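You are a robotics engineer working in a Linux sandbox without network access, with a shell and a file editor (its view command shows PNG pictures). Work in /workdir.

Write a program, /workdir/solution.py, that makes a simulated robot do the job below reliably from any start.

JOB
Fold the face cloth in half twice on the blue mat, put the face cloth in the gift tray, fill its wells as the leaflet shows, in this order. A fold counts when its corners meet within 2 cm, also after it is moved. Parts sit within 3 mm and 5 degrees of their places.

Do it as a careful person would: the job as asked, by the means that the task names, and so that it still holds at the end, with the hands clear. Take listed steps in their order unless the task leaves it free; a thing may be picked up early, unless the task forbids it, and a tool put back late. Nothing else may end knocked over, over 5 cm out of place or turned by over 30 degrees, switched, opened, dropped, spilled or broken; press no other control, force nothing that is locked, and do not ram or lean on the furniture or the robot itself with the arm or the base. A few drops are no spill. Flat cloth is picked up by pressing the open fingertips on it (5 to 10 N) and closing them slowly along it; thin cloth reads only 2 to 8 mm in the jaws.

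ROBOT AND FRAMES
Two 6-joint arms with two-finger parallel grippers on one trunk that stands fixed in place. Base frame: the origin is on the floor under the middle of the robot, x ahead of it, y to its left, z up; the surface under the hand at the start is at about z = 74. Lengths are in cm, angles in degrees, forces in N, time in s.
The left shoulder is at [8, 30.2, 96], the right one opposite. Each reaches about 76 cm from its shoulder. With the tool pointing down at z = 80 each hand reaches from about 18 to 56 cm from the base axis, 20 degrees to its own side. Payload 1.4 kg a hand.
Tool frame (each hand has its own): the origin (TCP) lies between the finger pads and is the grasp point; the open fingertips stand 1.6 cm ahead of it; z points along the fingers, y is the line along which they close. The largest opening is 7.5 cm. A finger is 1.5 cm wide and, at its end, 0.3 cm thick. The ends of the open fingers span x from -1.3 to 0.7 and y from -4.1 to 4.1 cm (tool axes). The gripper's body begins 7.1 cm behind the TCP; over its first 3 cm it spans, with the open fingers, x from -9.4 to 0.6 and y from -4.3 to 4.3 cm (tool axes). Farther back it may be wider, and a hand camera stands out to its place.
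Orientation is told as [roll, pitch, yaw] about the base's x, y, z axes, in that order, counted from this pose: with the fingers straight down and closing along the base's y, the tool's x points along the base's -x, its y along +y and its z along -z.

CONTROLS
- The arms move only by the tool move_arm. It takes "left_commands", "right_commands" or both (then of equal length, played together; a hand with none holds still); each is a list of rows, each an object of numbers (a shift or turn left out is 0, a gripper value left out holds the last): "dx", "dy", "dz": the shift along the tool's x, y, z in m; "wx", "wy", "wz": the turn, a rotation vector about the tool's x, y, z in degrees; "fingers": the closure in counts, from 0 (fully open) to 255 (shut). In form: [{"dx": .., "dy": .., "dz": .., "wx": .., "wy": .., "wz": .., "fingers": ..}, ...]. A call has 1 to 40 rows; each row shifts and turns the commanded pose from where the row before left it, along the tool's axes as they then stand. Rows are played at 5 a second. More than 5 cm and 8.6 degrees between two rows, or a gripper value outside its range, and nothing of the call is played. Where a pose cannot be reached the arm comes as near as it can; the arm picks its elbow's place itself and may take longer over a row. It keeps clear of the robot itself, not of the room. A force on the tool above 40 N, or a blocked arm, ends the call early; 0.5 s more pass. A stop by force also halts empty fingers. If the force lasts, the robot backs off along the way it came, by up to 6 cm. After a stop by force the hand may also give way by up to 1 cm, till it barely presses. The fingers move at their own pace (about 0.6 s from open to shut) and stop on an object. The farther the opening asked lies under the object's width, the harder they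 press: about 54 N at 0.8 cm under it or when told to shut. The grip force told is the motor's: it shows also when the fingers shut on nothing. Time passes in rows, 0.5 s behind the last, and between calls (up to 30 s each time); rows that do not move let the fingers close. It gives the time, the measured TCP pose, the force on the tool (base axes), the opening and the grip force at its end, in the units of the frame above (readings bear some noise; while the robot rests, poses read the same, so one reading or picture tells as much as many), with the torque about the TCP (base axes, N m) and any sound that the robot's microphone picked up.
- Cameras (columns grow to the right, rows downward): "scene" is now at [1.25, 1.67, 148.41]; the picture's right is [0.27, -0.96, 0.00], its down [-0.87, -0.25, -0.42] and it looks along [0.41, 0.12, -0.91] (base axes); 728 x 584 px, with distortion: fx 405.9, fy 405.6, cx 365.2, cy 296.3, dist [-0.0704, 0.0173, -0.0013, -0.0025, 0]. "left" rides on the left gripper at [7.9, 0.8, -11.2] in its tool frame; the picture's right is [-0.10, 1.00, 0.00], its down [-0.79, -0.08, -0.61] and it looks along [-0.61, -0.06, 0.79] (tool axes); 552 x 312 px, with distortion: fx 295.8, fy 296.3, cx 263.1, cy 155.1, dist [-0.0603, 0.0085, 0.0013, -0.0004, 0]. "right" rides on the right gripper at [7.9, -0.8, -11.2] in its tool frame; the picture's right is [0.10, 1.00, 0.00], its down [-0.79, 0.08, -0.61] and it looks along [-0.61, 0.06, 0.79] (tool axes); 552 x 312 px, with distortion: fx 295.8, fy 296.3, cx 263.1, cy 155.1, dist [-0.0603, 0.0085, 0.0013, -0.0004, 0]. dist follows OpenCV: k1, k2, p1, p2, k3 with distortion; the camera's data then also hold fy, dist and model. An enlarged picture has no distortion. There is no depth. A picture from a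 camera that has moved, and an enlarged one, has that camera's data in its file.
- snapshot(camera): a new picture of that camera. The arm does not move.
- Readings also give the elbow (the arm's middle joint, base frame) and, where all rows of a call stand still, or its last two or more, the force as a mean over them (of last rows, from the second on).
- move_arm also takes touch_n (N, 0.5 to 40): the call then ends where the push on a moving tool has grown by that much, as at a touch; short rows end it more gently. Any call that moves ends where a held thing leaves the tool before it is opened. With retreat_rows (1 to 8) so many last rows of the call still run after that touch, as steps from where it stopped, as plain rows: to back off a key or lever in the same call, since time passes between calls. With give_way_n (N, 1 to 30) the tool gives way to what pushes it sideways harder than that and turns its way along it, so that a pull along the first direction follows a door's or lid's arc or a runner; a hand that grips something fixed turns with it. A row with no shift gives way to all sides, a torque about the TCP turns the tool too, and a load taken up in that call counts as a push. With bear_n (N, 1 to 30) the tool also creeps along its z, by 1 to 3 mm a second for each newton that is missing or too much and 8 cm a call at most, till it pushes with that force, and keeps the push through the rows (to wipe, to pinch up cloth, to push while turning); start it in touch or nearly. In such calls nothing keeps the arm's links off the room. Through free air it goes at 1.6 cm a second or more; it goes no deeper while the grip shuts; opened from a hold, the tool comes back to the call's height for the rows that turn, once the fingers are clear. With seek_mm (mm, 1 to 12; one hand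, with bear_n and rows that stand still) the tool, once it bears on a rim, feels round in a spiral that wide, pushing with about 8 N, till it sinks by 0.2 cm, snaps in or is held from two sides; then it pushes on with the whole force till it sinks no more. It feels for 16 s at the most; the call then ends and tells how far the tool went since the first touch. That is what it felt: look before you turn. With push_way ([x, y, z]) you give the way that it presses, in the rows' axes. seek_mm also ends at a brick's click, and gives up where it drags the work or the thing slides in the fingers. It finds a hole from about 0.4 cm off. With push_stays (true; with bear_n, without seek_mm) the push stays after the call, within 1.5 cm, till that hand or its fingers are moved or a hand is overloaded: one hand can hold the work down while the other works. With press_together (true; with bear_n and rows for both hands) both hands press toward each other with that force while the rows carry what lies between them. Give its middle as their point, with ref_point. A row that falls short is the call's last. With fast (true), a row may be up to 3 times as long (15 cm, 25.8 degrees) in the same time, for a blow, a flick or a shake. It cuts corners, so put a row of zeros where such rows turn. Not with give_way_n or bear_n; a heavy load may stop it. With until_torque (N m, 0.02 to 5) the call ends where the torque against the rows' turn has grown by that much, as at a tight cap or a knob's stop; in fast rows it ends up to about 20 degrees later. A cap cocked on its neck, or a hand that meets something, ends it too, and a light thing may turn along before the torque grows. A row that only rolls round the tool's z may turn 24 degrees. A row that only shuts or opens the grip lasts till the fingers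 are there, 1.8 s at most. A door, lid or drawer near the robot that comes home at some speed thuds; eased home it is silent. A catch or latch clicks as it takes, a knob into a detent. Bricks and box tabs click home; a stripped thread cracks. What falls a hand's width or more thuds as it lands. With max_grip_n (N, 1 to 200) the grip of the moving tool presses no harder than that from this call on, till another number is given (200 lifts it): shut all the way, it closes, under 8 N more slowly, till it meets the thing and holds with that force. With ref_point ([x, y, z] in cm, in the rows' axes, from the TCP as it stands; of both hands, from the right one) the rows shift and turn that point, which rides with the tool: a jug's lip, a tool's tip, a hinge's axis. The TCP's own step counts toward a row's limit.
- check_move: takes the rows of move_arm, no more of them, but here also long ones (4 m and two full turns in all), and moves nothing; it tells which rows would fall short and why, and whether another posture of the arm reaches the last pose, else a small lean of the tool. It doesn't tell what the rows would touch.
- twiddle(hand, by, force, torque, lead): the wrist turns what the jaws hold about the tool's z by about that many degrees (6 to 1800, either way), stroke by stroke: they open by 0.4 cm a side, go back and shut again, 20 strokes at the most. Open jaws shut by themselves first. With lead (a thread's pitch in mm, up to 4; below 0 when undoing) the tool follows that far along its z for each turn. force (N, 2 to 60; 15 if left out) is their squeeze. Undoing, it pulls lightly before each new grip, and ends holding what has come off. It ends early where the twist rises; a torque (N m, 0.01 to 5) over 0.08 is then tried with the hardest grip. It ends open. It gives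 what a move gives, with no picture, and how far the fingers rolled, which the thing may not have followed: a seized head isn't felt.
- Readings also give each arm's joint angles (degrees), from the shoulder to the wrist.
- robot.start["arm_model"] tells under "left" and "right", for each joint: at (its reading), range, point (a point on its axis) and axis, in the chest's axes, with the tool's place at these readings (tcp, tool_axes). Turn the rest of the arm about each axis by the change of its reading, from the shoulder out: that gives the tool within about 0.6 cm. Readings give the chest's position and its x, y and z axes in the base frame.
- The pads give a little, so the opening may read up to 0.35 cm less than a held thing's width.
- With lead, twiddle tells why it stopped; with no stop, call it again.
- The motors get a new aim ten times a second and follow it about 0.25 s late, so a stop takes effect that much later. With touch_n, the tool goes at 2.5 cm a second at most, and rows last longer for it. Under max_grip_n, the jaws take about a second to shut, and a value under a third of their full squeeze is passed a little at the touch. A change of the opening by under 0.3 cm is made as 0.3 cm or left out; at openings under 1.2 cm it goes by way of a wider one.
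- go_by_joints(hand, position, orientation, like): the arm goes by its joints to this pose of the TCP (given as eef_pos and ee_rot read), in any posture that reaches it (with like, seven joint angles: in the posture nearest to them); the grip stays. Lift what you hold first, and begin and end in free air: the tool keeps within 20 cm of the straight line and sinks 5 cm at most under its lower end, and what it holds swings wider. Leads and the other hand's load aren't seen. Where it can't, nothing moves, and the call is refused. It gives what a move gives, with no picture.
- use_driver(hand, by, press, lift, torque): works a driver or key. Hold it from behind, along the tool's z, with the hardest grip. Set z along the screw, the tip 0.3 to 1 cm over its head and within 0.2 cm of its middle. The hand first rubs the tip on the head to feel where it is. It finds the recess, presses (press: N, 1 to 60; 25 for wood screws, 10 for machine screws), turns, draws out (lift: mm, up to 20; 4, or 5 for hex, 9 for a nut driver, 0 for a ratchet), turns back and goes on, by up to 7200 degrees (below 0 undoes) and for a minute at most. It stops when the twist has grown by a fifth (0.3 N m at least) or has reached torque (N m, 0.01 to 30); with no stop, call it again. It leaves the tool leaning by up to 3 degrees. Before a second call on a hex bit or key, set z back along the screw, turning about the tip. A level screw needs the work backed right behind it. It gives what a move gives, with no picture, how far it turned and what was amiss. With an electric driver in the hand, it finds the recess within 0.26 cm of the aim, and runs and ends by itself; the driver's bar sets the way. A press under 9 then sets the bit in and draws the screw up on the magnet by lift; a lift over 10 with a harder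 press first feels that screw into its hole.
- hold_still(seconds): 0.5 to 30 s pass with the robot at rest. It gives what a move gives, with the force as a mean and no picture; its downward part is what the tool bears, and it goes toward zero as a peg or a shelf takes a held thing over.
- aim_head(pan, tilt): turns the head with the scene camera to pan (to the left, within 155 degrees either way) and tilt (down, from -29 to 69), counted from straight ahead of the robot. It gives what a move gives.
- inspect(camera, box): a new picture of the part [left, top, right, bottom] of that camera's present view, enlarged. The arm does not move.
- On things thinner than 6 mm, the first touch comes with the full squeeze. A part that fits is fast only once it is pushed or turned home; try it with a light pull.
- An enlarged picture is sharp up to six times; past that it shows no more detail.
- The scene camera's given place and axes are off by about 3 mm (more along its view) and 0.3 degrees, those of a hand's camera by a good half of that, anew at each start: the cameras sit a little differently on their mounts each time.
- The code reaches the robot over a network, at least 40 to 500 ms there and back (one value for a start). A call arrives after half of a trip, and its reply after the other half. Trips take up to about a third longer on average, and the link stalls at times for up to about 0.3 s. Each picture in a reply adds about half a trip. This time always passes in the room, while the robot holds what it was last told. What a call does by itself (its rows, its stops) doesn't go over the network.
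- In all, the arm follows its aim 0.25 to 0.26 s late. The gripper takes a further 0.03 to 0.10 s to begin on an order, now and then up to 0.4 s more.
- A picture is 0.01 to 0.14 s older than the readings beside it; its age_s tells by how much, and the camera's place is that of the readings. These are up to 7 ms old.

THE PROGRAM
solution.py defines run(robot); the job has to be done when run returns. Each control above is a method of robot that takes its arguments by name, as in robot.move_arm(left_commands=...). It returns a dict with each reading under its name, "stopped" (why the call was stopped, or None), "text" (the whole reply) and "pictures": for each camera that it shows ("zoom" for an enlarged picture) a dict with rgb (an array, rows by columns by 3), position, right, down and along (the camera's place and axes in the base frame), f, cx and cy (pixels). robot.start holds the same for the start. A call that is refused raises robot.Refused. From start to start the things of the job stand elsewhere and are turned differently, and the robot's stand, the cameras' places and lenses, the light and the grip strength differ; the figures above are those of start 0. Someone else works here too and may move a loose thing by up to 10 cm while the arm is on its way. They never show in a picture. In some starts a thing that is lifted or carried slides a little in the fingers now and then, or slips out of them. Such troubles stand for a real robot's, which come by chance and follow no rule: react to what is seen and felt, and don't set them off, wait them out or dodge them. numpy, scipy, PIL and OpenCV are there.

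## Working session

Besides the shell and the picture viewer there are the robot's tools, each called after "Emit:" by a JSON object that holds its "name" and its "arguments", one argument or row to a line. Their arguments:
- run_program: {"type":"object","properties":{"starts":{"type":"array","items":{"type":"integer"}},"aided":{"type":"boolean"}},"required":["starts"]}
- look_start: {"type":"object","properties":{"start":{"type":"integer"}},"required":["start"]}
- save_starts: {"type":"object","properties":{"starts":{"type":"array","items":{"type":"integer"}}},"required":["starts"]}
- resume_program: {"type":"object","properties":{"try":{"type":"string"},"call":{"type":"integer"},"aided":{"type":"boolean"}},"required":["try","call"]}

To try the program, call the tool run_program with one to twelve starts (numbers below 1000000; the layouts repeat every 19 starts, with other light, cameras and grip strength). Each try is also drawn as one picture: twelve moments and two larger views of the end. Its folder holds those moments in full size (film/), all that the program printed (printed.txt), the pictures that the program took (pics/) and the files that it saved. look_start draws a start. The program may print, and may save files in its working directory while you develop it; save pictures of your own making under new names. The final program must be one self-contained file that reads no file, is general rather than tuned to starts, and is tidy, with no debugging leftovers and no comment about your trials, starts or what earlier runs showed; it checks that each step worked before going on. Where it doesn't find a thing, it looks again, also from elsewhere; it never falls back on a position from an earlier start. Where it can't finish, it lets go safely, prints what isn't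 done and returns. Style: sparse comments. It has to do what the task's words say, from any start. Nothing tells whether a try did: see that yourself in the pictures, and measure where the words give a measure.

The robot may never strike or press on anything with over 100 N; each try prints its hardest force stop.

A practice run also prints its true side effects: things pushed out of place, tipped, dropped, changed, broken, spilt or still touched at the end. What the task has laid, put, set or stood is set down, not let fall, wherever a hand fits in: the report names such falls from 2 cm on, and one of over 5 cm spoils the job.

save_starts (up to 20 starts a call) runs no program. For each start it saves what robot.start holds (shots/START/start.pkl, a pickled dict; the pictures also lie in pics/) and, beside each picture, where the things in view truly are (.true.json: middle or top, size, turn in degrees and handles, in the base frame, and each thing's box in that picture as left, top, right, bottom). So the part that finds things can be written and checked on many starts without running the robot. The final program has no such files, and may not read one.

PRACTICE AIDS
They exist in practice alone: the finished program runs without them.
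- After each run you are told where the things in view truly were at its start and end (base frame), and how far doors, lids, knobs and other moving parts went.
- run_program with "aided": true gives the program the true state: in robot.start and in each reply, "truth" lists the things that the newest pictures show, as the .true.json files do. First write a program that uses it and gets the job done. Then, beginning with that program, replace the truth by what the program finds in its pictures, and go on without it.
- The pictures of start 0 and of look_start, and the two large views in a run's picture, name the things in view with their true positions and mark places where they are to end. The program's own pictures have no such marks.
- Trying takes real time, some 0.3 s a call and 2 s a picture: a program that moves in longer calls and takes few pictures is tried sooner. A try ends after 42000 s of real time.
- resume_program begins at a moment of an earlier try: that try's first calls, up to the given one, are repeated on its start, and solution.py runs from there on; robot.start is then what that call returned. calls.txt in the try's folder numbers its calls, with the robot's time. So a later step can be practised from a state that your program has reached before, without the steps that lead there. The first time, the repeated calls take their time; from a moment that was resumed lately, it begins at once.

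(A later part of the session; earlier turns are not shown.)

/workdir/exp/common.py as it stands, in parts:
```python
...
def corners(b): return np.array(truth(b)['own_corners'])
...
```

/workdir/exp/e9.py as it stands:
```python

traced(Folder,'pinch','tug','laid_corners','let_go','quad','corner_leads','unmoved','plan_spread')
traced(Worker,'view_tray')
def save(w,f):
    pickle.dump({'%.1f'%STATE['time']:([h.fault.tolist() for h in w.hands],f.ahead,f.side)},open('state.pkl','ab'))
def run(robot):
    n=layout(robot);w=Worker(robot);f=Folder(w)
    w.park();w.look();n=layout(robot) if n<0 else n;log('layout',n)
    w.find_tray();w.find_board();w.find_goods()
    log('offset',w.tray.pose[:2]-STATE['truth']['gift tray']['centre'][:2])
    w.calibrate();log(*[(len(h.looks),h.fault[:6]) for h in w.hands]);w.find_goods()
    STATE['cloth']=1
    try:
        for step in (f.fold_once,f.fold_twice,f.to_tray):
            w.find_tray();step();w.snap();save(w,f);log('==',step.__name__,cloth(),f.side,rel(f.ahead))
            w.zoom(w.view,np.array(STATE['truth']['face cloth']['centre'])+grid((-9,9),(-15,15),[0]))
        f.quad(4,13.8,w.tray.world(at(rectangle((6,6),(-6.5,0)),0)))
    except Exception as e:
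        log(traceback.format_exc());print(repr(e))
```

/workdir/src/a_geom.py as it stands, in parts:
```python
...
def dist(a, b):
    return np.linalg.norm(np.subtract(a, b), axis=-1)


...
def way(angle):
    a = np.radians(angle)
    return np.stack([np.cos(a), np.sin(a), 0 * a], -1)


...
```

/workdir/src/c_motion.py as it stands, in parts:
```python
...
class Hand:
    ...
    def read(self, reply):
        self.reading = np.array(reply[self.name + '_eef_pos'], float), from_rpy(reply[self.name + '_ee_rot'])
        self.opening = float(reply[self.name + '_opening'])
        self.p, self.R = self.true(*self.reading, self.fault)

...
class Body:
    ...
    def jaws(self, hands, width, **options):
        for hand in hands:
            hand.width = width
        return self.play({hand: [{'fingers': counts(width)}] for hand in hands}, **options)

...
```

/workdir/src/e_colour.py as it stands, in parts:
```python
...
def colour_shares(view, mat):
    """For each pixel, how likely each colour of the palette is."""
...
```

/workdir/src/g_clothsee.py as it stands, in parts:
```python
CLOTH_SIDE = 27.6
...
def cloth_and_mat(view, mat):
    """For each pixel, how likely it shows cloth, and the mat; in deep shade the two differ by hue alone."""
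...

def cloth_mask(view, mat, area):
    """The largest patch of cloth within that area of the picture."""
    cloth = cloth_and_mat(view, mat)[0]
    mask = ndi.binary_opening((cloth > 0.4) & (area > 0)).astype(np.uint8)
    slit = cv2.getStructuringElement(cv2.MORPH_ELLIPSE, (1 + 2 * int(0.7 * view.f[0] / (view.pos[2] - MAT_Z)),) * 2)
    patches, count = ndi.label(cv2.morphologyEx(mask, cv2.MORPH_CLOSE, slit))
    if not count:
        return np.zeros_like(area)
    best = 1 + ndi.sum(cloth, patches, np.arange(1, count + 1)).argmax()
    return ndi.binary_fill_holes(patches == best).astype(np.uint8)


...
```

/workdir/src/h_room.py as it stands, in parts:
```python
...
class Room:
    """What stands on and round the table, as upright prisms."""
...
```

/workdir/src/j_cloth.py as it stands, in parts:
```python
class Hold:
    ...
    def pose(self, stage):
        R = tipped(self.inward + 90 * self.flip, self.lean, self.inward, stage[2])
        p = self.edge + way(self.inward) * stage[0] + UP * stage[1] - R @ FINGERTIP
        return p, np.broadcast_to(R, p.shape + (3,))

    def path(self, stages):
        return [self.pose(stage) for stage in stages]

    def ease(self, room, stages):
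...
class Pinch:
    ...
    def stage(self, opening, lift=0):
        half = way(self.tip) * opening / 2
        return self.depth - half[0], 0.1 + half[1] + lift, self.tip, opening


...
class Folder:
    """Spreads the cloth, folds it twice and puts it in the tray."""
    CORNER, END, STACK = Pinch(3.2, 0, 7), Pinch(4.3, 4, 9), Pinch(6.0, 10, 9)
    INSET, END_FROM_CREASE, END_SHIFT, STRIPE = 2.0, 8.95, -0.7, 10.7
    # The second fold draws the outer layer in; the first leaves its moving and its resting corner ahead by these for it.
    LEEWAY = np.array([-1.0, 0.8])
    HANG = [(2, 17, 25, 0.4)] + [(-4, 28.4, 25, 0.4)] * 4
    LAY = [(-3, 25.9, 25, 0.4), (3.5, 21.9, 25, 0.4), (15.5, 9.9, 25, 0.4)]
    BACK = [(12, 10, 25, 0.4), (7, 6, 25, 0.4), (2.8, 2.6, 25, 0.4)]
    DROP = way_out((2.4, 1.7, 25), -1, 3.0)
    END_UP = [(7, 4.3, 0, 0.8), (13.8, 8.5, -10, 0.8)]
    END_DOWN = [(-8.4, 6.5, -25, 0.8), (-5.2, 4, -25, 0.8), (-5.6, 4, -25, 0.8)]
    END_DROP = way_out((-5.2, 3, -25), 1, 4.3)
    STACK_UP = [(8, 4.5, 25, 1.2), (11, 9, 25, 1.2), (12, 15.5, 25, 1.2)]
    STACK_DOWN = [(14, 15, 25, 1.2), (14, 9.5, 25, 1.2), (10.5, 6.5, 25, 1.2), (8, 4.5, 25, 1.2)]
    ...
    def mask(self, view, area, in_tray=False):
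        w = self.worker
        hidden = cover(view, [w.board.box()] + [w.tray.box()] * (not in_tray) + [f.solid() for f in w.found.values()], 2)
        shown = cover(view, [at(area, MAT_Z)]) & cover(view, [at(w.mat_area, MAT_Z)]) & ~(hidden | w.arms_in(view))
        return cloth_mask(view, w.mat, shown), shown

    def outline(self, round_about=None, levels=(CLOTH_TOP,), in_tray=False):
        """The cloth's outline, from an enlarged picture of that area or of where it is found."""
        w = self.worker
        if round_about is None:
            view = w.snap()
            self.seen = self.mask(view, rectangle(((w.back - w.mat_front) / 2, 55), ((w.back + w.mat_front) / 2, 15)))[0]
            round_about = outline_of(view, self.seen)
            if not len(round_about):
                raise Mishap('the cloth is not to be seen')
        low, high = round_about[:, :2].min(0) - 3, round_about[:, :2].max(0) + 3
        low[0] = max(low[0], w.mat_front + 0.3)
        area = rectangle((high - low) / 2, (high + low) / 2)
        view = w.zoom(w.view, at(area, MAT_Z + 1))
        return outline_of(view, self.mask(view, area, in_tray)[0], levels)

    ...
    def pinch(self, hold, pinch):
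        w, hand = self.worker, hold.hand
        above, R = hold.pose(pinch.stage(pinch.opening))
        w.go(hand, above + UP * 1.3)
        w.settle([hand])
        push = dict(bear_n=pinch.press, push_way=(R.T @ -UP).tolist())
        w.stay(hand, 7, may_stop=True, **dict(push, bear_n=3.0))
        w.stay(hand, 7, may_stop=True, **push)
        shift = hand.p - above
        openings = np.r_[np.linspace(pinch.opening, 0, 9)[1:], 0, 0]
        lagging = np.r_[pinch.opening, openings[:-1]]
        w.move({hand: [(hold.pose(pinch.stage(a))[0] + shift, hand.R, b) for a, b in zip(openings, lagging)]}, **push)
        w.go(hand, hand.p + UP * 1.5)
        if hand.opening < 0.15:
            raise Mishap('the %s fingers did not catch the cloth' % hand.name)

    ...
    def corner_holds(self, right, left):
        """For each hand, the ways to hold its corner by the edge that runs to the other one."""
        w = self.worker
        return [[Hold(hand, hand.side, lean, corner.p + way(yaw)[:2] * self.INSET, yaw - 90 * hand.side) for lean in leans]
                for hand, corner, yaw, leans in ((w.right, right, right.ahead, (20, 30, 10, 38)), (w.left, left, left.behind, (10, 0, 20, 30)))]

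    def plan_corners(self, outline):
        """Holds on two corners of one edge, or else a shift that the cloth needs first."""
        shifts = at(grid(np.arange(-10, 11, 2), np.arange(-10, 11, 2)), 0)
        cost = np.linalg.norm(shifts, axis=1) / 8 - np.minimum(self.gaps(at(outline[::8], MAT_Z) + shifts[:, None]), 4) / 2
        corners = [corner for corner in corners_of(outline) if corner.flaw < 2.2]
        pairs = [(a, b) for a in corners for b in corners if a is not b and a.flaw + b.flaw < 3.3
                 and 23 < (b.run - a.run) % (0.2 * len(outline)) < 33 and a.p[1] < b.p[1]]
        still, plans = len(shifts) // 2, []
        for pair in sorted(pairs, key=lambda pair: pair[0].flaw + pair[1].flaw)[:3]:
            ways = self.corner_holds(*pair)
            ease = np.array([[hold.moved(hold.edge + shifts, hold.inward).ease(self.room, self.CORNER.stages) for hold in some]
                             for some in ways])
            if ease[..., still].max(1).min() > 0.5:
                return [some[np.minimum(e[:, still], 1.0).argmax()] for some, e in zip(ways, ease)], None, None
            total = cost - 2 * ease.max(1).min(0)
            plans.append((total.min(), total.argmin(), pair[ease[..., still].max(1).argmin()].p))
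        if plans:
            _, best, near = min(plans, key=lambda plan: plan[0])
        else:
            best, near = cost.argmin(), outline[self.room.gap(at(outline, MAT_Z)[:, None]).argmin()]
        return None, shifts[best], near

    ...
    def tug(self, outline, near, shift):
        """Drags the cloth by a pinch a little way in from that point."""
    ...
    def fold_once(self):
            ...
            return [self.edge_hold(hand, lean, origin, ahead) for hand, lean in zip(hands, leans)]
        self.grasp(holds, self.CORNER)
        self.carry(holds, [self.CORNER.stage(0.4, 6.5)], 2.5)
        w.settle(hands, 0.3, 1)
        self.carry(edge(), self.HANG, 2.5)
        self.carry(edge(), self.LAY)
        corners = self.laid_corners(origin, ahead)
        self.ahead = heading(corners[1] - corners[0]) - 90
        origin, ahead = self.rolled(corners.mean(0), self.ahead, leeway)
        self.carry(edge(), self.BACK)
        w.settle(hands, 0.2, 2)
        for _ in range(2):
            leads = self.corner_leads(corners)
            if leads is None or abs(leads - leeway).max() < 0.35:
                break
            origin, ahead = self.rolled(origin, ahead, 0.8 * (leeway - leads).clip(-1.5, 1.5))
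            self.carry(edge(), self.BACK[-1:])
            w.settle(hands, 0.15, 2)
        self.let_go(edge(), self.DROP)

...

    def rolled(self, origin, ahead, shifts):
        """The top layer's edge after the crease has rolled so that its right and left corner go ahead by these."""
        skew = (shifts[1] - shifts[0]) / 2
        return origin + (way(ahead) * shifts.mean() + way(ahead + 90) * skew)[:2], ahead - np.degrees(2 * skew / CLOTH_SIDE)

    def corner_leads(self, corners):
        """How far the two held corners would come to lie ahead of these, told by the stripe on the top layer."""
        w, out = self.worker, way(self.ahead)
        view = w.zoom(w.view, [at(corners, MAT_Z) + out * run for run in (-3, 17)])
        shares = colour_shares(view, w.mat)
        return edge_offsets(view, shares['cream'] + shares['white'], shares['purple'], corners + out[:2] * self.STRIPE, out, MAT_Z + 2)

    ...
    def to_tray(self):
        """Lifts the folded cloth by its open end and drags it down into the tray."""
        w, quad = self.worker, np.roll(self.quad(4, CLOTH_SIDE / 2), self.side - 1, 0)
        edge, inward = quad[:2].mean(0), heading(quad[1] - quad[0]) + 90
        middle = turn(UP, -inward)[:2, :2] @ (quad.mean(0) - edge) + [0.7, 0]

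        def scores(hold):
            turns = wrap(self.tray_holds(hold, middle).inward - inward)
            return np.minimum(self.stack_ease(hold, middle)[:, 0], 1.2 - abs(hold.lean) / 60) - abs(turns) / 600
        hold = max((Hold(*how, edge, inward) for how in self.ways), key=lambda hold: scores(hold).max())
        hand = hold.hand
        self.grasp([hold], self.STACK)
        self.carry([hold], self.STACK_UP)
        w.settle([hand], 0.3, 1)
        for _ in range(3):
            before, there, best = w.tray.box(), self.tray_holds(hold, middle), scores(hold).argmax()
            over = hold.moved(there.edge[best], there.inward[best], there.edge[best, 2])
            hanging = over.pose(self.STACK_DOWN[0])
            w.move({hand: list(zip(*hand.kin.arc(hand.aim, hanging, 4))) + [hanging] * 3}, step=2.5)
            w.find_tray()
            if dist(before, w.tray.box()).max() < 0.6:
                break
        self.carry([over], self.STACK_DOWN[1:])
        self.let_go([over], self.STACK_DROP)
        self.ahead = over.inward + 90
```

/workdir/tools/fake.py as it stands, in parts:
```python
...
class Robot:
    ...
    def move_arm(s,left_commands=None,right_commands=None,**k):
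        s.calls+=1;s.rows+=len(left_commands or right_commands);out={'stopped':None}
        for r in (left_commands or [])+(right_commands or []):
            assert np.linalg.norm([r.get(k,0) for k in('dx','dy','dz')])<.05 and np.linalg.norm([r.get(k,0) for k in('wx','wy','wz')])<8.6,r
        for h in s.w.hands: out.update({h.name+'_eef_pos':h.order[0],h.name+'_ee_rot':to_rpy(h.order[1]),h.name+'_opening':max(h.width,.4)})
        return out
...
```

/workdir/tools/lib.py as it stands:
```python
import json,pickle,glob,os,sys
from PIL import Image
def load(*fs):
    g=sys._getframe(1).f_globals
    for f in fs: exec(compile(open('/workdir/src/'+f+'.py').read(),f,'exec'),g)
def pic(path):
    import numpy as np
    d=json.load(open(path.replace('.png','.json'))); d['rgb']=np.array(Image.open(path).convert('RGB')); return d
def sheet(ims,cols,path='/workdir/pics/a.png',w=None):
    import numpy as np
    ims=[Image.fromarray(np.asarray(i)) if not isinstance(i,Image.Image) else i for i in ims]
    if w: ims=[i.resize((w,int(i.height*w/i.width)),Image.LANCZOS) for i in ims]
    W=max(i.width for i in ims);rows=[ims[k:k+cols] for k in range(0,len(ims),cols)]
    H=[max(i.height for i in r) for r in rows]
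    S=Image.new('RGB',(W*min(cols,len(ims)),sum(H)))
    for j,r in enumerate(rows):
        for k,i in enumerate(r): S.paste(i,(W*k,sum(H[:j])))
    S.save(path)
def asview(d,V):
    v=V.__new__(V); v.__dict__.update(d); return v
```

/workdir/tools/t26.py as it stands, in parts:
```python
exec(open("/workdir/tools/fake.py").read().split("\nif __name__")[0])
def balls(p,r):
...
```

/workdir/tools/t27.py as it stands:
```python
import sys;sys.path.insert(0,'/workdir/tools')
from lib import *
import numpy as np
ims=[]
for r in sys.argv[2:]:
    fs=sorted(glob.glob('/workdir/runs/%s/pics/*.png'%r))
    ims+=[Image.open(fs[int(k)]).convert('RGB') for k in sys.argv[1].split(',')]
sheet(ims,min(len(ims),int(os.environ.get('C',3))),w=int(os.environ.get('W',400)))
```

View /workdir/pics/a.png

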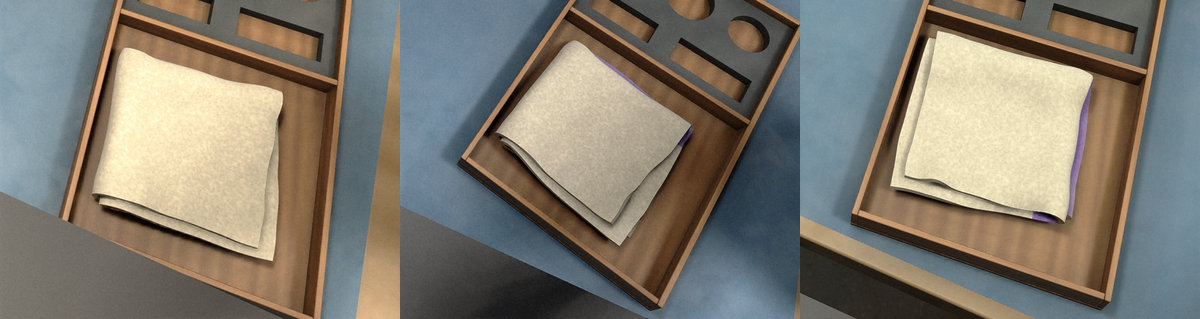

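```bash
cd /workdir; cat > tools/ed.py <<'P'
def sub(f,a,b):
    f='/workdir/'+f;s=open(f).read(); assert s.count(a)==1,(f,a[:60],s.count(a)); open(f,'w').write(s.replace(a,b))
def between(f,a,b,new):
    """replace from a up to (not including) b; b None = end"""
    f='/workdir/'+f;s=open(f).read(); assert s.count(a)==1,(f,a,s.count(a)); i=s.index(a);j=s.index(b,i+1) if b else len(s); open(f,'w').write(s[:i]+new+s[j:])
P
python3 - <<'P'
import sys;sys.path.insert(0,'tools')
from ed import *
J='src/j_cloth.py'
sub(J,"INSET, END_FROM_CREASE, END_SHIFT, STRIPE = 2.0, 8.95, -0.7, 10.7","INSET, END_FROM_CREASE, END_SHIFT, STRIPE = 2.0, 8.95, 0.15, 10.7")
sub(J,"""        origin, ahead = self.rolled(corners.mean(0), self.ahead, leeway)
""","""        origin, ahead = self.advanced(corners.mean(0) - way(self.ahead + 90)[:2] * self.side * self.SKEW, self.ahead, leeway)
""")
sub(J,"self.rolled(origin, ahead, 0.8","self.advanced(origin, ahead, 0.8")
between(J,"    def rolled(","    def corner_leads",'''    def advanced(self, origin, ahead, shifts):
        """An edge's middle and heading after its right and left corner have gone ahead by these."""
        return origin + way(ahead)[:2] * shifts.mean(), ahead - np.degrees((shifts[1] - shifts[0]) / CLOTH_SIDE)

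''')
sub(J,'''    # The second fold draws the outer layer in; the first leaves its moving and its resting corner ahead by these for it.
    LEEWAY = np.array([-1.0, 0.8])
''','''    # The second fold draws the outer layer in. For that, the first leaves the top layer askew, its two corners ahead by these.
    SKEW, LEEWAY = 0.9, np.array([-0.8, 0.7])
''')
between(J,"            if ease[..., still].max(1).min() > 0.5:","            total = cost","""            both = [(min(ease[0, i, still], ease[1, j, still], self.apart(a, b) - 1.5, 1.0) - (i + j) / 50, [a, b])
                    for (i, a), (j, b) in product(*map(enumerate, ways))]
            fit, holds = max(both, key=lambda option: option[0])
            if fit > 0.45 or ease[..., still].max(1).min() > 0.5:
                return holds, None, None
""")
sub(J,'''    def plan_corners(''','''    def apart(self, *holds):
        """The gap between the two hands as they pinch."""
        one, other = (Room.BALLS[:, :3] @ R.T + p for p, R in (hold.pose(self.CORNER.stage(0.4)) for hold in holds))
        return (dist(one[:, None], other) - Room.BALLS[:, 3:] - Room.BALLS[:, 3]).min()

    def plan_corners(''')
sub(J,"(w.left, left, left.behind, (10, 0, 20, 30))","(w.left, left, left.behind, (10, 20, 0, 30))")
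sub(J,"""for a, b in zip(openings, lagging)]}, **push)
""","""for a, b in zip(openings, lagging)]}, may_stop=True, **push)
        if hand.opening > 1.4 or hand.grip < 5:
            w.jaws([hand], 0)
""")
sub(J,"+ [0.7, 0]","+ [1.7, 0]")
sub(J,"return cloth_mask(view, w.mat, shown), shown","return cloth_mask(view, w.mat, shown, in_tray)")
sub(J,"((w.back + w.mat_front) / 2, 15)))[0]","((w.back + w.mat_front) / 2, 15)))")
sub(J,"self.mask(view, area, in_tray)[0]","self.mask(view, area, in_tray)")
G='src/g_clothsee.py'
sub(G,'''def cloth_mask(view, mat, area):
    """The largest patch of cloth within that area of the picture."""
    cloth = cloth_and_mat(view, mat)[0]
''','''def cloth_mask(view, mat, area, on_wood):
    """The largest patch of cloth within that area of the picture."""
    cloth = sum(map(colour_shares(view, mat).get, ('cream', 'purple', 'white'))) if on_wood else cloth_and_mat(view, mat)[0]
''')
sub('src/c_motion.py',"        self.opening = float(reply[self.name + '_opening'])\n","        self.opening, self.grip = float(reply[self.name + '_opening']), float(reply[self.name + '_gripper_force'])\n")
sub('tools/fake.py',"h.name+'_opening':","h.name+'_gripper_force':20,h.name+'_opening':")
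P
cat src/f_goods.py; cat tools/t9.py | head -30; python3 tab.py | head -30
```

```text
class Good:
    """A thing to be packed: its edges and the colours of its skin, about its middle, with z up."""

    def __init__(self, name, size, cue, rests):
        self.name, self.size, self.cue = name, np.array(size, float), cue
        self.round = size[0] == size[1]
        self.rests = [from_rotvec(r) for r in rests]
        self.edges, self.skin = [], []

    def rim(self, radius, z, below, above):
        """A ring between two faces, each given by the slope of its normal."""
        for a in np.linspace(0, 360, int(14 * radius), endpoint=False):
            normals = [way(a) * np.cos(np.radians(s)) + UP * np.sin(np.radians(s)) for s in (below, above)]
            self.edges.append((way(a) * radius + UP * z, way(a + 90), *normals, np.zeros(3)))

    def barrel(self, radius, low, high, colours):
        for a in range(0, 360, 15):
            for z in np.linspace(low, high, int((high - low) / 0.6) + 2)[1:-1]:
                self.edges.append((way(a) * radius + UP * z, UP, way(a - 7.5), way(a + 7.5), np.ones(3)))
                if a % 30 == 0:
                    self.skin.append((way(a) * radius + UP * z, way(a), colours))

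    def disc(self, radius, z, colours):
        for p in np.vstack([circle(0.8 * radius, n=12), circle(0.4 * radius, n=6)]):
            self.skin.append((at(p, z), UP * np.sign(z), colours))

    def line(self, a, b, one, other):
        a, b = np.array(a, float), np.array(b, float)
        n = int(dist(a, b) / 0.5)
        self.edges += [(a + (b - a) * (i + 0.5) / n, unit(b - a), one, other, np.zeros(3)) for i in range(n)]

    def block(self, half, lift, colours):
        axes, half = np.eye(3), np.array(half, float)
        for i in range(3):
            u, v, w = (axes[(i + k) % 3] for k in range(3))
            for s in (-1, 1):
                for t in (-1, 1):
                    mid = (s * v + t * w) * (half - 0.03) + UP * lift
                    self.line(mid - u * (half - 0.2), mid + u * (half - 0.2), s * v, t * w)
                for a in np.linspace(-1, 1, int(half @ v / 0.45) + 1):
                    for b in np.linspace(-1, 1, int(half @ w / 0.45) + 1):
                        p = s * u * half + (a * v + b * w) * (half - 0.4) + UP * lift
                        self.skin.append((p, s * u, colours(p, s * u)))

    def done(self):
        self.points, self.tangents, self.one, self.other, smooth = np.array(self.edges, np.float32).swapaxes(0, 1)
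        self.smooth = smooth[:, 0] > 0
        self.spots, self.normals = (np.array([s[k] for s in self.skin], np.float32) for k in (0, 1))
        self.paints = {c: np.array([s[2] == c for s in self.skin]) for c in {s[2] for s in self.skin} if c}
        self.hull = np.vstack([self.points[~self.smooth], self.spots])
        return self


def make_goods():
    """The goods, in the leaflet's order."""
    upright, on_side, over = (0, 0, 0), (90, 0, 0), (180, 0, 0)
    tin = Good('tin', (4.6, 4.6, 2.8), 'white cream', (upright, on_side, over))
    tin.rim(2.22, 1.38, 0, 90), tin.rim(2.24, -1.4, -90, 0)
    tin.barrel(2.24, -1.4, 1.4, ''), tin.disc(2.1, 1.4, 'white cream'), tin.disc(2.1, -1.4, '')

    fizzer = Good('fizzer', (3.8, 3.8, 3.2), 'cyan', (upright, on_side))
    fizzer.rim(1.84, 1.11, 0, 80), fizzer.rim(1.87, -1.54, -90, 0)
    fizzer.barrel(1.86, -1.6, 1.2, 'cyan'), fizzer.disc(1.6, 1.45, 'cyan white'), fizzer.disc(1.7, -1.6, 'cyan white')

    bottle = Good('bottle', (3.2, 3.2, 7.6), 'amber', (upright, on_side))
    bottle.rim(1.6, -3.77, -90, 0), bottle.rim(1.57, 1.12, 0, 25), bottle.rim(0.96, 3.77, 0, 90), bottle.rim(0.96, 2.28, 0, 0)
    bottle.barrel(1.57, -3.8, 1.2, 'amber cream'), bottle.barrel(0.94, 2.3, 3.8, 'black')
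    bottle.disc(0.95, 3.8, 'black'), bottle.disc(1.5, -3.8, 'amber')
    bottle.skin += [(way(a) * 1.45 + UP * z, way(a) + 0.4 * UP, 'amber') for a in range(0, 360, 20) for z in (0.8, 1.3)]

    soap = Good('soap', (6.4, 2.4, 4.6), 'purple', (upright, on_side, (0, 90, 0)))
    soap.block((3.2, 1.2, 2.3), 0, lambda p, n: 'cream white' if abs(p[0]) < 1.7 else 'purple')
    for x in (-1.77, 1.77):
        for s in (-1, 1):
            soap.line((x, s * 1.2, -2.2), (x, s * 1.2, 2.2), [0, s, 0], [0, s, 0])
            soap.line((x, -1.1, s * 2.3), (x, 1.1, s * 2.3), s * UP, s * UP)

    brush = Good('brush', (7.2, 2.6, 3.5), 'bristles', (upright, on_side, over))
    brush.block((3.6, 1.3, 1.13), -0.58, lambda p, n: '' if n[2] > 0 else 'brown wood')
    brush.skin += [((0.75 * i, 0.72 * j, 1.8), UP, 'tips') for i in range(-4, 5) for j in (-1, 0, 1)]
    brush.skin += [((0.75 * i, 0.6 * j, 1.2), unit([0, j, 0.3]), 'bristles') for i in range(-4, 5) for j in (-1, 1)]
    return [g.done() for g in (tin, fizzer, bottle, brush, soap)]


class Sight:
    """A picture made ready for matching the goods."""

    def __init__(self, view, mat, near, hidden=None, sharpest=22.0):
        scale = view.f[0] / dist(view.pos, near)
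        self.view = view.scaled(min(1.0, sharpest / scale))
        self.scale = min(scale, sharpest)
        self.open = np.ones((self.view.h, self.view.w), np.float32)
        if hidden is not None:
            self.open -= cv2.resize(hidden, (self.view.w, self.view.h), interpolation=cv2.INTER_NEAREST)
        self.open[[0, -1]] = self.open[:, [0, -1]] = 0
        self.maps = colour_shares(self.view, mat)
        light = cv2.GaussianBlur(np.log(self.view.rgb.astype(np.float32) + 25), (0, 0), 0.9)
        gy, gx = np.gradient(light, axis=(0, 1))
        power = (gx * gx + gy * gy).sum(-1) + 0.035 ** 2
        self.maps['slant'] = np.dstack([(gx * gx - gy * gy).sum(-1) / power, 2 * (gx * gy).sum(-1) / power])
        grey = light.mean(-1)
        spots = self.soften(grey, 0.1) - self.soften(grey, 0.35)
        self.maps['tips'] = np.clip(spots / 0.12, -0.5, 1) * np.minimum(1, self.get('white cream', 0) + 0.3)
        self.maps['bristles'] = np.clip(self.soften(np.minimum(abs(spots), 0.15), 0.4) / 0.1, 0, 1) ** 2

    def soften(self, image, blur):
        return cv2.GaussianBlur(image, (0, 0), max(0.3, blur * self.scale))

    def get(self, names, blur):
        if (names, blur) not in self.maps:
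            image = sum(self.maps[n] for n in names.split())
            if names == 'tips':
                image = ndi.maximum_filter(image, 1 + 2 * int(2.2 * blur * self.scale))
            image = self.soften(image, blur)
            self.maps[names, blur] = image * np.hypot(1, 0.75 * blur * self.scale) if names == 'slant' else np.minimum(image, 1)
        return self.maps[names, blur]

    def match(self, good, places, axes, blur):
        """How well the edges and the colours agree, for each of these poses."""
        axes, places = np.asarray(axes, np.float32), np.asarray(places, np.float32)[:, None]
        eye = (self.view.pos.astype(np.float32) - places) @ axes
        back = axes.swapaxes(1, 2)
        a, b = (((eye - good.points) * n).sum(-1) > 0 for n in (good.one, good.other))
        px = self.view.project(good.points @ back + places)
        t = self.view.project((good.points + 0.1 * good.tangents) @ back + places) - px
        weight = np.where(good.smooth, a ^ b, a | b) * sample(self.open, px)
        slant = sample(self.get('slant', blur), px)
        agree = -(slant[..., 0] * (t[..., 0] ** 2 - t[..., 1] ** 2) + slant[..., 1] * 2 * t[..., 0] * t[..., 1])
        agree = np.tanh(1.5 * agree / ((t * t).sum(-1) + 0.1))
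        edges = (agree * weight).sum(1) / (weight.sum(1) + 3)
        px = self.view.project(good.spots @ back + places)
        facing = np.clip(((eye - good.spots) * good.normals).sum(-1) / np.linalg.norm(eye, axis=-1), 0, 0.5)
        facing, total, count = facing * sample(self.open, px), 0, 0
        for paint, which in good.paints.items():
            seen = facing[:, which].sum(1) + 1.5
            total += (sample(self.get(paint, blur / 2), px[:, which]) * facing[:, which]).sum(1) / seen
            count += 1 - 1.5 / seen
        return edges, (total + 0.05) / (count + 0.2)

    def score(self, good, places, axes, blur):
        edges, colours = self.match(good, places, axes, blur)
        return edges + 0.6 * colours


def climb(score, x, spread, blurs, count=160):
    """Finds the best x nearby: random trials, drawn ever closer round the best ones."""
    dice, x, spread = np.random.default_rng(0), np.array(x, float), np.array(spread, float)
    shape = np.diag(spread ** 2)
    for blur in blurs:
        trials = np.vstack([x, dice.multivariate_normal(x, shape, count)])
        best = trials[np.argsort(-score(trials, blur))[:count // 8]]
        weights = np.linspace(1, 0.2, len(best))
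        shape = 0.3 * shape + 0.7 * np.cov((best - x).T, aweights=weights) + 0.25 * np.outer(best[0] - x, best[0] - x)
        x = np.average(best, 0, weights)
    return x, float(score(x[None], blurs[-1])[0])


class Found:
    """A good as it was seen."""

    def __init__(self, good, p, R, score):
        self.good, self.p, self.R, self.score = good, p, R, score

    def solid(self):
        return self.good.hull @ self.R.T + self.p


def resting(good, rest, x, board):
    """Poses from rows of (x, y, yaw, two tilts), let down on the mat and the board, and how unlikely each is."""
    axes = from_rotvec(x[:, 2:3] * UP) @ rest
    places = np.c_[x[:, :2], np.full(len(x), MAT_Z)]
    outline = board.footprint()
    off = outside_by(outline, places)
    tilt = np.c_[x[:, 3:], np.zeros(len(x))]
    hull = good.hull @ axes.swapaxes(1, 2)
    edge = (off > -0.3) & (outside_by(outline, hull + places[:, None]).min(1) < 0.3)
    axes = from_rotvec(tilt * edge[:, None]) @ axes
    hull = good.hull @ axes.swapaxes(1, 2)
    on_mat = -hull[..., 2].min(1)
    on_board = np.where(outside_by(outline, hull + places[:, None]) < 0, board.HEIGHT - hull[..., 2], 0).max(1)
    places[:, 2] += np.maximum(on_mat, on_board)
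    gap = np.where(edge & (off > 0.3), np.minimum(abs(on_mat - on_board), np.linalg.norm(tilt, axis=1) / 10 + (on_board > on_mat)), 0)
    return places, axes, 0.08 * gap + (1e-3 if good.round else 3e-3) * np.linalg.norm(tilt, axis=1)


def settle_fit(sights, good, rest, x, board, spread, blurs):
    def score(x, blur):
        places, axes, odd = resting(good, rest, x, board)
        return np.mean([s.score(good, places, axes, blur) for s in sights], 0) - odd - 0.06 * (rest[2, 2] < 0.9)
    x, value = climb(score, x, spread, blurs)
    places, axes, _ = resting(good, rest, x[None], board)
    found = Found(good, places[0], axes[0], value)
    found.rest, found.x = rest, x
    return found


def seek_good(sight, good, board, allowed, count=5):
    """The likeliest poses of a good in the picture, best first."""
    cue = sight.get(good.cue, 0.9) - 0.7 * sight.get(good.cue, 3.0)
    rows, cols = np.nonzero((cue == ndi.maximum_filter(cue, int(3 * sight.scale))) & (cue > 0.03) & (sight.open > 0))
    peaks = sight.view.on_level(np.c_[cols, rows], MAT_Z + 2.8)
    order = np.argsort(-cue[rows, cols])
    seeds = []
    for peak in peaks[order][allowed(peaks[order])][:count]:
        for k, rest in enumerate(good.rests):
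            upright = abs(rest[2, 2]) > 0.9
            yaws = [0] if good.round and upright else np.arange(0, 180 if good.name == 'soap' or upright else 360, 15)
            steps = np.arange(-1.8, 1.9, 0.6)
            x = np.stack(np.meshgrid(peak[0] + steps, peak[1] + steps, yaws, 0, 0), -1).reshape(-1, 5)
            places, axes, _ = resting(good, rest, x, board)
            value = sight.score(good, places, axes, 0.3)
            seeds.append((value.max(), k, x[value.argmax()]))
    seeds.sort(key=lambda s: -s[0])
    seeds = [s for s in seeds if s[1] == 0][:2] + [s for s in seeds if s[1] > 0][:3]
    found = [settle_fit([sight], good, good.rests[k], x, board, (0.4, 0.4, 7, 10, 10), (0.25, 0.2, 0.15, 0.12, 0.08, 0.08))
             for _, k, x in seeds]
    return sorted(found, key=lambda f: -f.score)
import sys,time; sys.path.insert(0,'tools')
from lib import *
load('a_geom','d_wood','e_colour','f_goods'); np.set_printoptions(precision=1,suppress=True,linewidth=200)
def T(d,n,k='centre'): return [t for t in d['truth'] if t['name']==n and k in t][0]
NAMES=dict(tin='balm tin',fizzer='bath fizzer',bottle='bath oil bottle',brush='nail brush',soap='lilac soap')
def draw(im,v,f,col=(255,0,0)):
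    g=f.good;eye=(v.pos-f.p)@f.R;a,b=(((eye-g.points)*n).sum(-1)>0 for n in(g.one,g.other));vis=np.where(g.smooth,a^b,a|b)
    for q in v.project(g.points[vis]@f.R.T+f.p): cv2.circle(im,tuple(np.round(q*8).astype(int)),10,col,-1,cv2.LINE_AA,3)
    for c,w in g.paints.items():
        if c=='tips':
            for q in v.project(g.spots[w]@f.R.T+f.p): cv2.circle(im,tuple(np.round(q*8).astype(int)),12,(0,160,0),-1,cv2.LINE_AA,3)
if __name__=='__main__':
  G=make_goods();ims=[]
  for n in eval(sys.argv[1]):
    d=pickle.load(open(f'data/survey{n}.pkl','rb')); v=asview(d['scene'],View);z=asview(d['goods'],View)
    mat=mat_colour(v,cover(v,[np.c_[rectangle((18,35),(42,20)),np.full(4,74)]]))
    bd=Board(d['wood'][1]);off=bd.pose[:2]-T(d,'goods board')['centre'][:2]
    S=Sight(z,mat,at(bd.pose,74));t0=time.time();o=[]
    for g in G:
        F=seek_good(S,g,bd,lambda p:(p[:,0]>12)&(p[:,0]<58)&(p[:,1]<82)&(p[:,1]>24));f=F[0];t=T(d,NAMES[g.name])
        other=max([x.score for x in F if dist(x.p,f.p)>2 or x.rest is not f.rest]+[0])
        s1=f.score
        if NAMES[g.name] in d:
            zz=asview(d[NAMES[g.name]],View);S2=Sight(zz,mat,f.p)
            f=settle_fit([S2],g,f.rest,f.x,bd,(.2,.2,3,6,6),(.15,.1,.08,.06,.04,.04,.04))
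            im=zz.rgb.copy();draw(im,zz,f);h,w=im.shape[:2];r=int(min(h,w)*.34);ims.append(im[h//2-r:h//2+r,w//2-r:w//2+r])
        o.append('%s %s t%d/%d %.2f(%.2f)>%.2f'%(g.name[:2],str((f.p-t['centre']-at(off,0))*10).replace('.',',')[1:-1].replace('  ',' '),np.degrees(np.arccos(min(1,f.R[2,2]))),t['tilt'],s1,other,f.score))
    print(n,' | '.join(o),'%.0fs'%(time.time()-t0))
  sheet(ims[:20],5,w=290)
== 0 [35.48, 34.36, 95.92] [27.32, 0.64, 96.01] [15.9, 64.8]
    face cloth centre=[45.6,27.1,76.1] top_z=79.8 own_corners=[[46.9,34.5,74.4],[40.1,27.3,74.3],[44.8,13.0,74.3],[54.4,34.1,74.4]] lies_open=0.34
    blue mat top=[57.2,22.0,74.0] size=[100.0,75.5] yaw=90.0
    gift tray top=[37.0,-9.7,74.5] size=[18.8,18.8] yaw=95.0
    gift tray centre=[43.5,-9.1,75.4] size=[20.0,33.0,2.8] yaw=-85.0 tilt=0 foot_top_z=[74.0,76.8]
    bath oil bottle centre=[40.7,49.9,78.7] size=[3.2,3.2,7.6] yaw=-36.0 tilt=0 foot_top_z=[74.9,82.5]
    balm tin centre=[43.1,42.6,75.4] size=[4.6,4.6,2.8] yaw=86.0 tilt=0 foot_top_z=[74.0,76.8]
    bath fizzer centre=[44.4,63.6,76.5] size=[3.8,3.8,3.2] yaw=33.0 tilt=0 foot_top_z=[74.9,78.1]
    lilac soap centre=[51.5,64.0,77.2] size=[6.4,2.4,4.6] yaw=-8.0 tilt=0 foot_top_z=[74.9,79.5]
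    nail brush centre=[48.8,44.1,76.2] size=[7.2,2.6,3.5] yaw=-83.0 tilt=8 foot_top_z=[74.0,78.5]
    goods board centre=[40.9,57.4,74.4] size=[19.0,27.0,0.9] yaw=-93.0 tilt=0 foot_top_z=[74.0,74.9]
== 1 [17.99, 53.36, 101.37] [27.28, -1.48, 95.96] [25.8, 64.8]
    face cloth centre=[34.3,17.5,76.2] top_z=79.9 own_corners=[[35.4,25.1,74.8],[28.9,17.5,74.3],[34.0,3.3,74.3],[42.2,24.9,74.4]] lies_open=0.33
    blue mat top=[52.2,22.0,74.0] size=[100.0,75.5] yaw=90.0
    gift tray top=[28.3,-13.9,74.5] size=[18.8,18.8] yaw=93.0
    gift tray centre=[34.8,-13.6,75.4] size=[20.0,33.0,2.8] yaw=-87.0 tilt=0 foot_top_z=[74.0,76.8]
    bath oil bottle centre=[30.9,39.8,77.8] size=[3.2,3.2,7.6] yaw=45.0 tilt=0 foot_top_z=[74.0,81.6]
    balm tin centre=[29.3,50.2,76.3] size=[4.6,4.6,2.8] yaw=160.0 tilt=0 foot_top_z=[74.9,77.7]
    bath fizzer centre=[21.6,63.4,76.5] size=[3.8,3.8,3.2] yaw=139.0 tilt=0 foot_top_z=[74.9,78.1]
    lilac soap centre=[44.6,64.3,77.2] size=[6.4,2.4,4.6] yaw=126.0 tilt=0 foot_top_z=[74.9,79.5]
    nail brush centre=[42.6,43.8,76.4] size=[7.2,2.6,3.5] yaw=56.0 tilt=10 foot_top_z=[74.0,78.7]
    goods board centre=[33.0,55.0,74.4] size=[19.0,27.0,0.9] yaw=-90.0 tilt=0 foot_top_z=[74.0,74.9]
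== 2 [25.15, 36.23, 95.86] [27.07, 3.98, 95.97] [27.1, 66.7]
    face cloth centre=[37.6,26.1,76.2] top_z=80.0 own_corners=[[39.1,33.0,74.3],[32.2,25.8,74.3],[38.3,12.5,74.8],[45.4,33.9,74.4]] lies_open=0.33
    blue mat top=[52.2,32.0,74.0] size=[100.0,75.5] yaw=90.0
    gift tray top=[26.8,0.9,74.5] size=[18.8,18.8] yaw=96.0
    gift tray centre=[33.3,1.6,75.4] size=[20.0,33.0,2.8] yaw=-84.0 tilt=0 foot_top_z=[74.0,76.8]
    bath oil bottle centre=[38.3,64.4,78.7] size=[3.2,3.2,7.6] yaw=126.0 tilt=0 foot_top_z=[74.9,82.5]
    balm tin centre=[34.3,51.0,75.4] size=[4.6,4.6,2.8] yaw=40.0 tilt=0 foot_top_z=[74.0,76.8]
    bath fizzer centre=[30.9,69.9,76.5] size=[3.8,3.8,3.2] yaw=87.0 tilt=0 foot_top_z=[74.9,78.1]Traceback (most recent call last):
  File "/workdir/tab.py", line 12, in <module>
    print('   ',n,' '.join(f'{a}={b}' for a,b in t.items()).replace(', ',','))
    ~~~~~^^^^^^^^^^^^^^^^^^^^^^^^^^^^^^^^^^^^^^^^^^^^^^^^^^^^^^^^^^^^^^^^^^^^^
BrokenPipeError: [Errno 32] Broken pipe
```

```bash
cd /workdir; cat > tools/t28.py <<'P'
import sys;sys.path.insert(0,'/workdir/tools')
from lib import *
import numpy as np
d=pickle.load(open('/workdir/data/survey0.pkl','rb'));d2=pickle.load(open('/workdir/data/survey13.pkl','rb'))
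ims=[d[k]['rgb'] for k in ('goods','gift tray')]+[d2['goods']['rgb']]
sc=d['scene']['rgb']
sheet(ims,3,w=470)
P
python3 tools/t28.py; ls runs/00[1-5]*/pics | head -30
```

```text
000_scene.png
```

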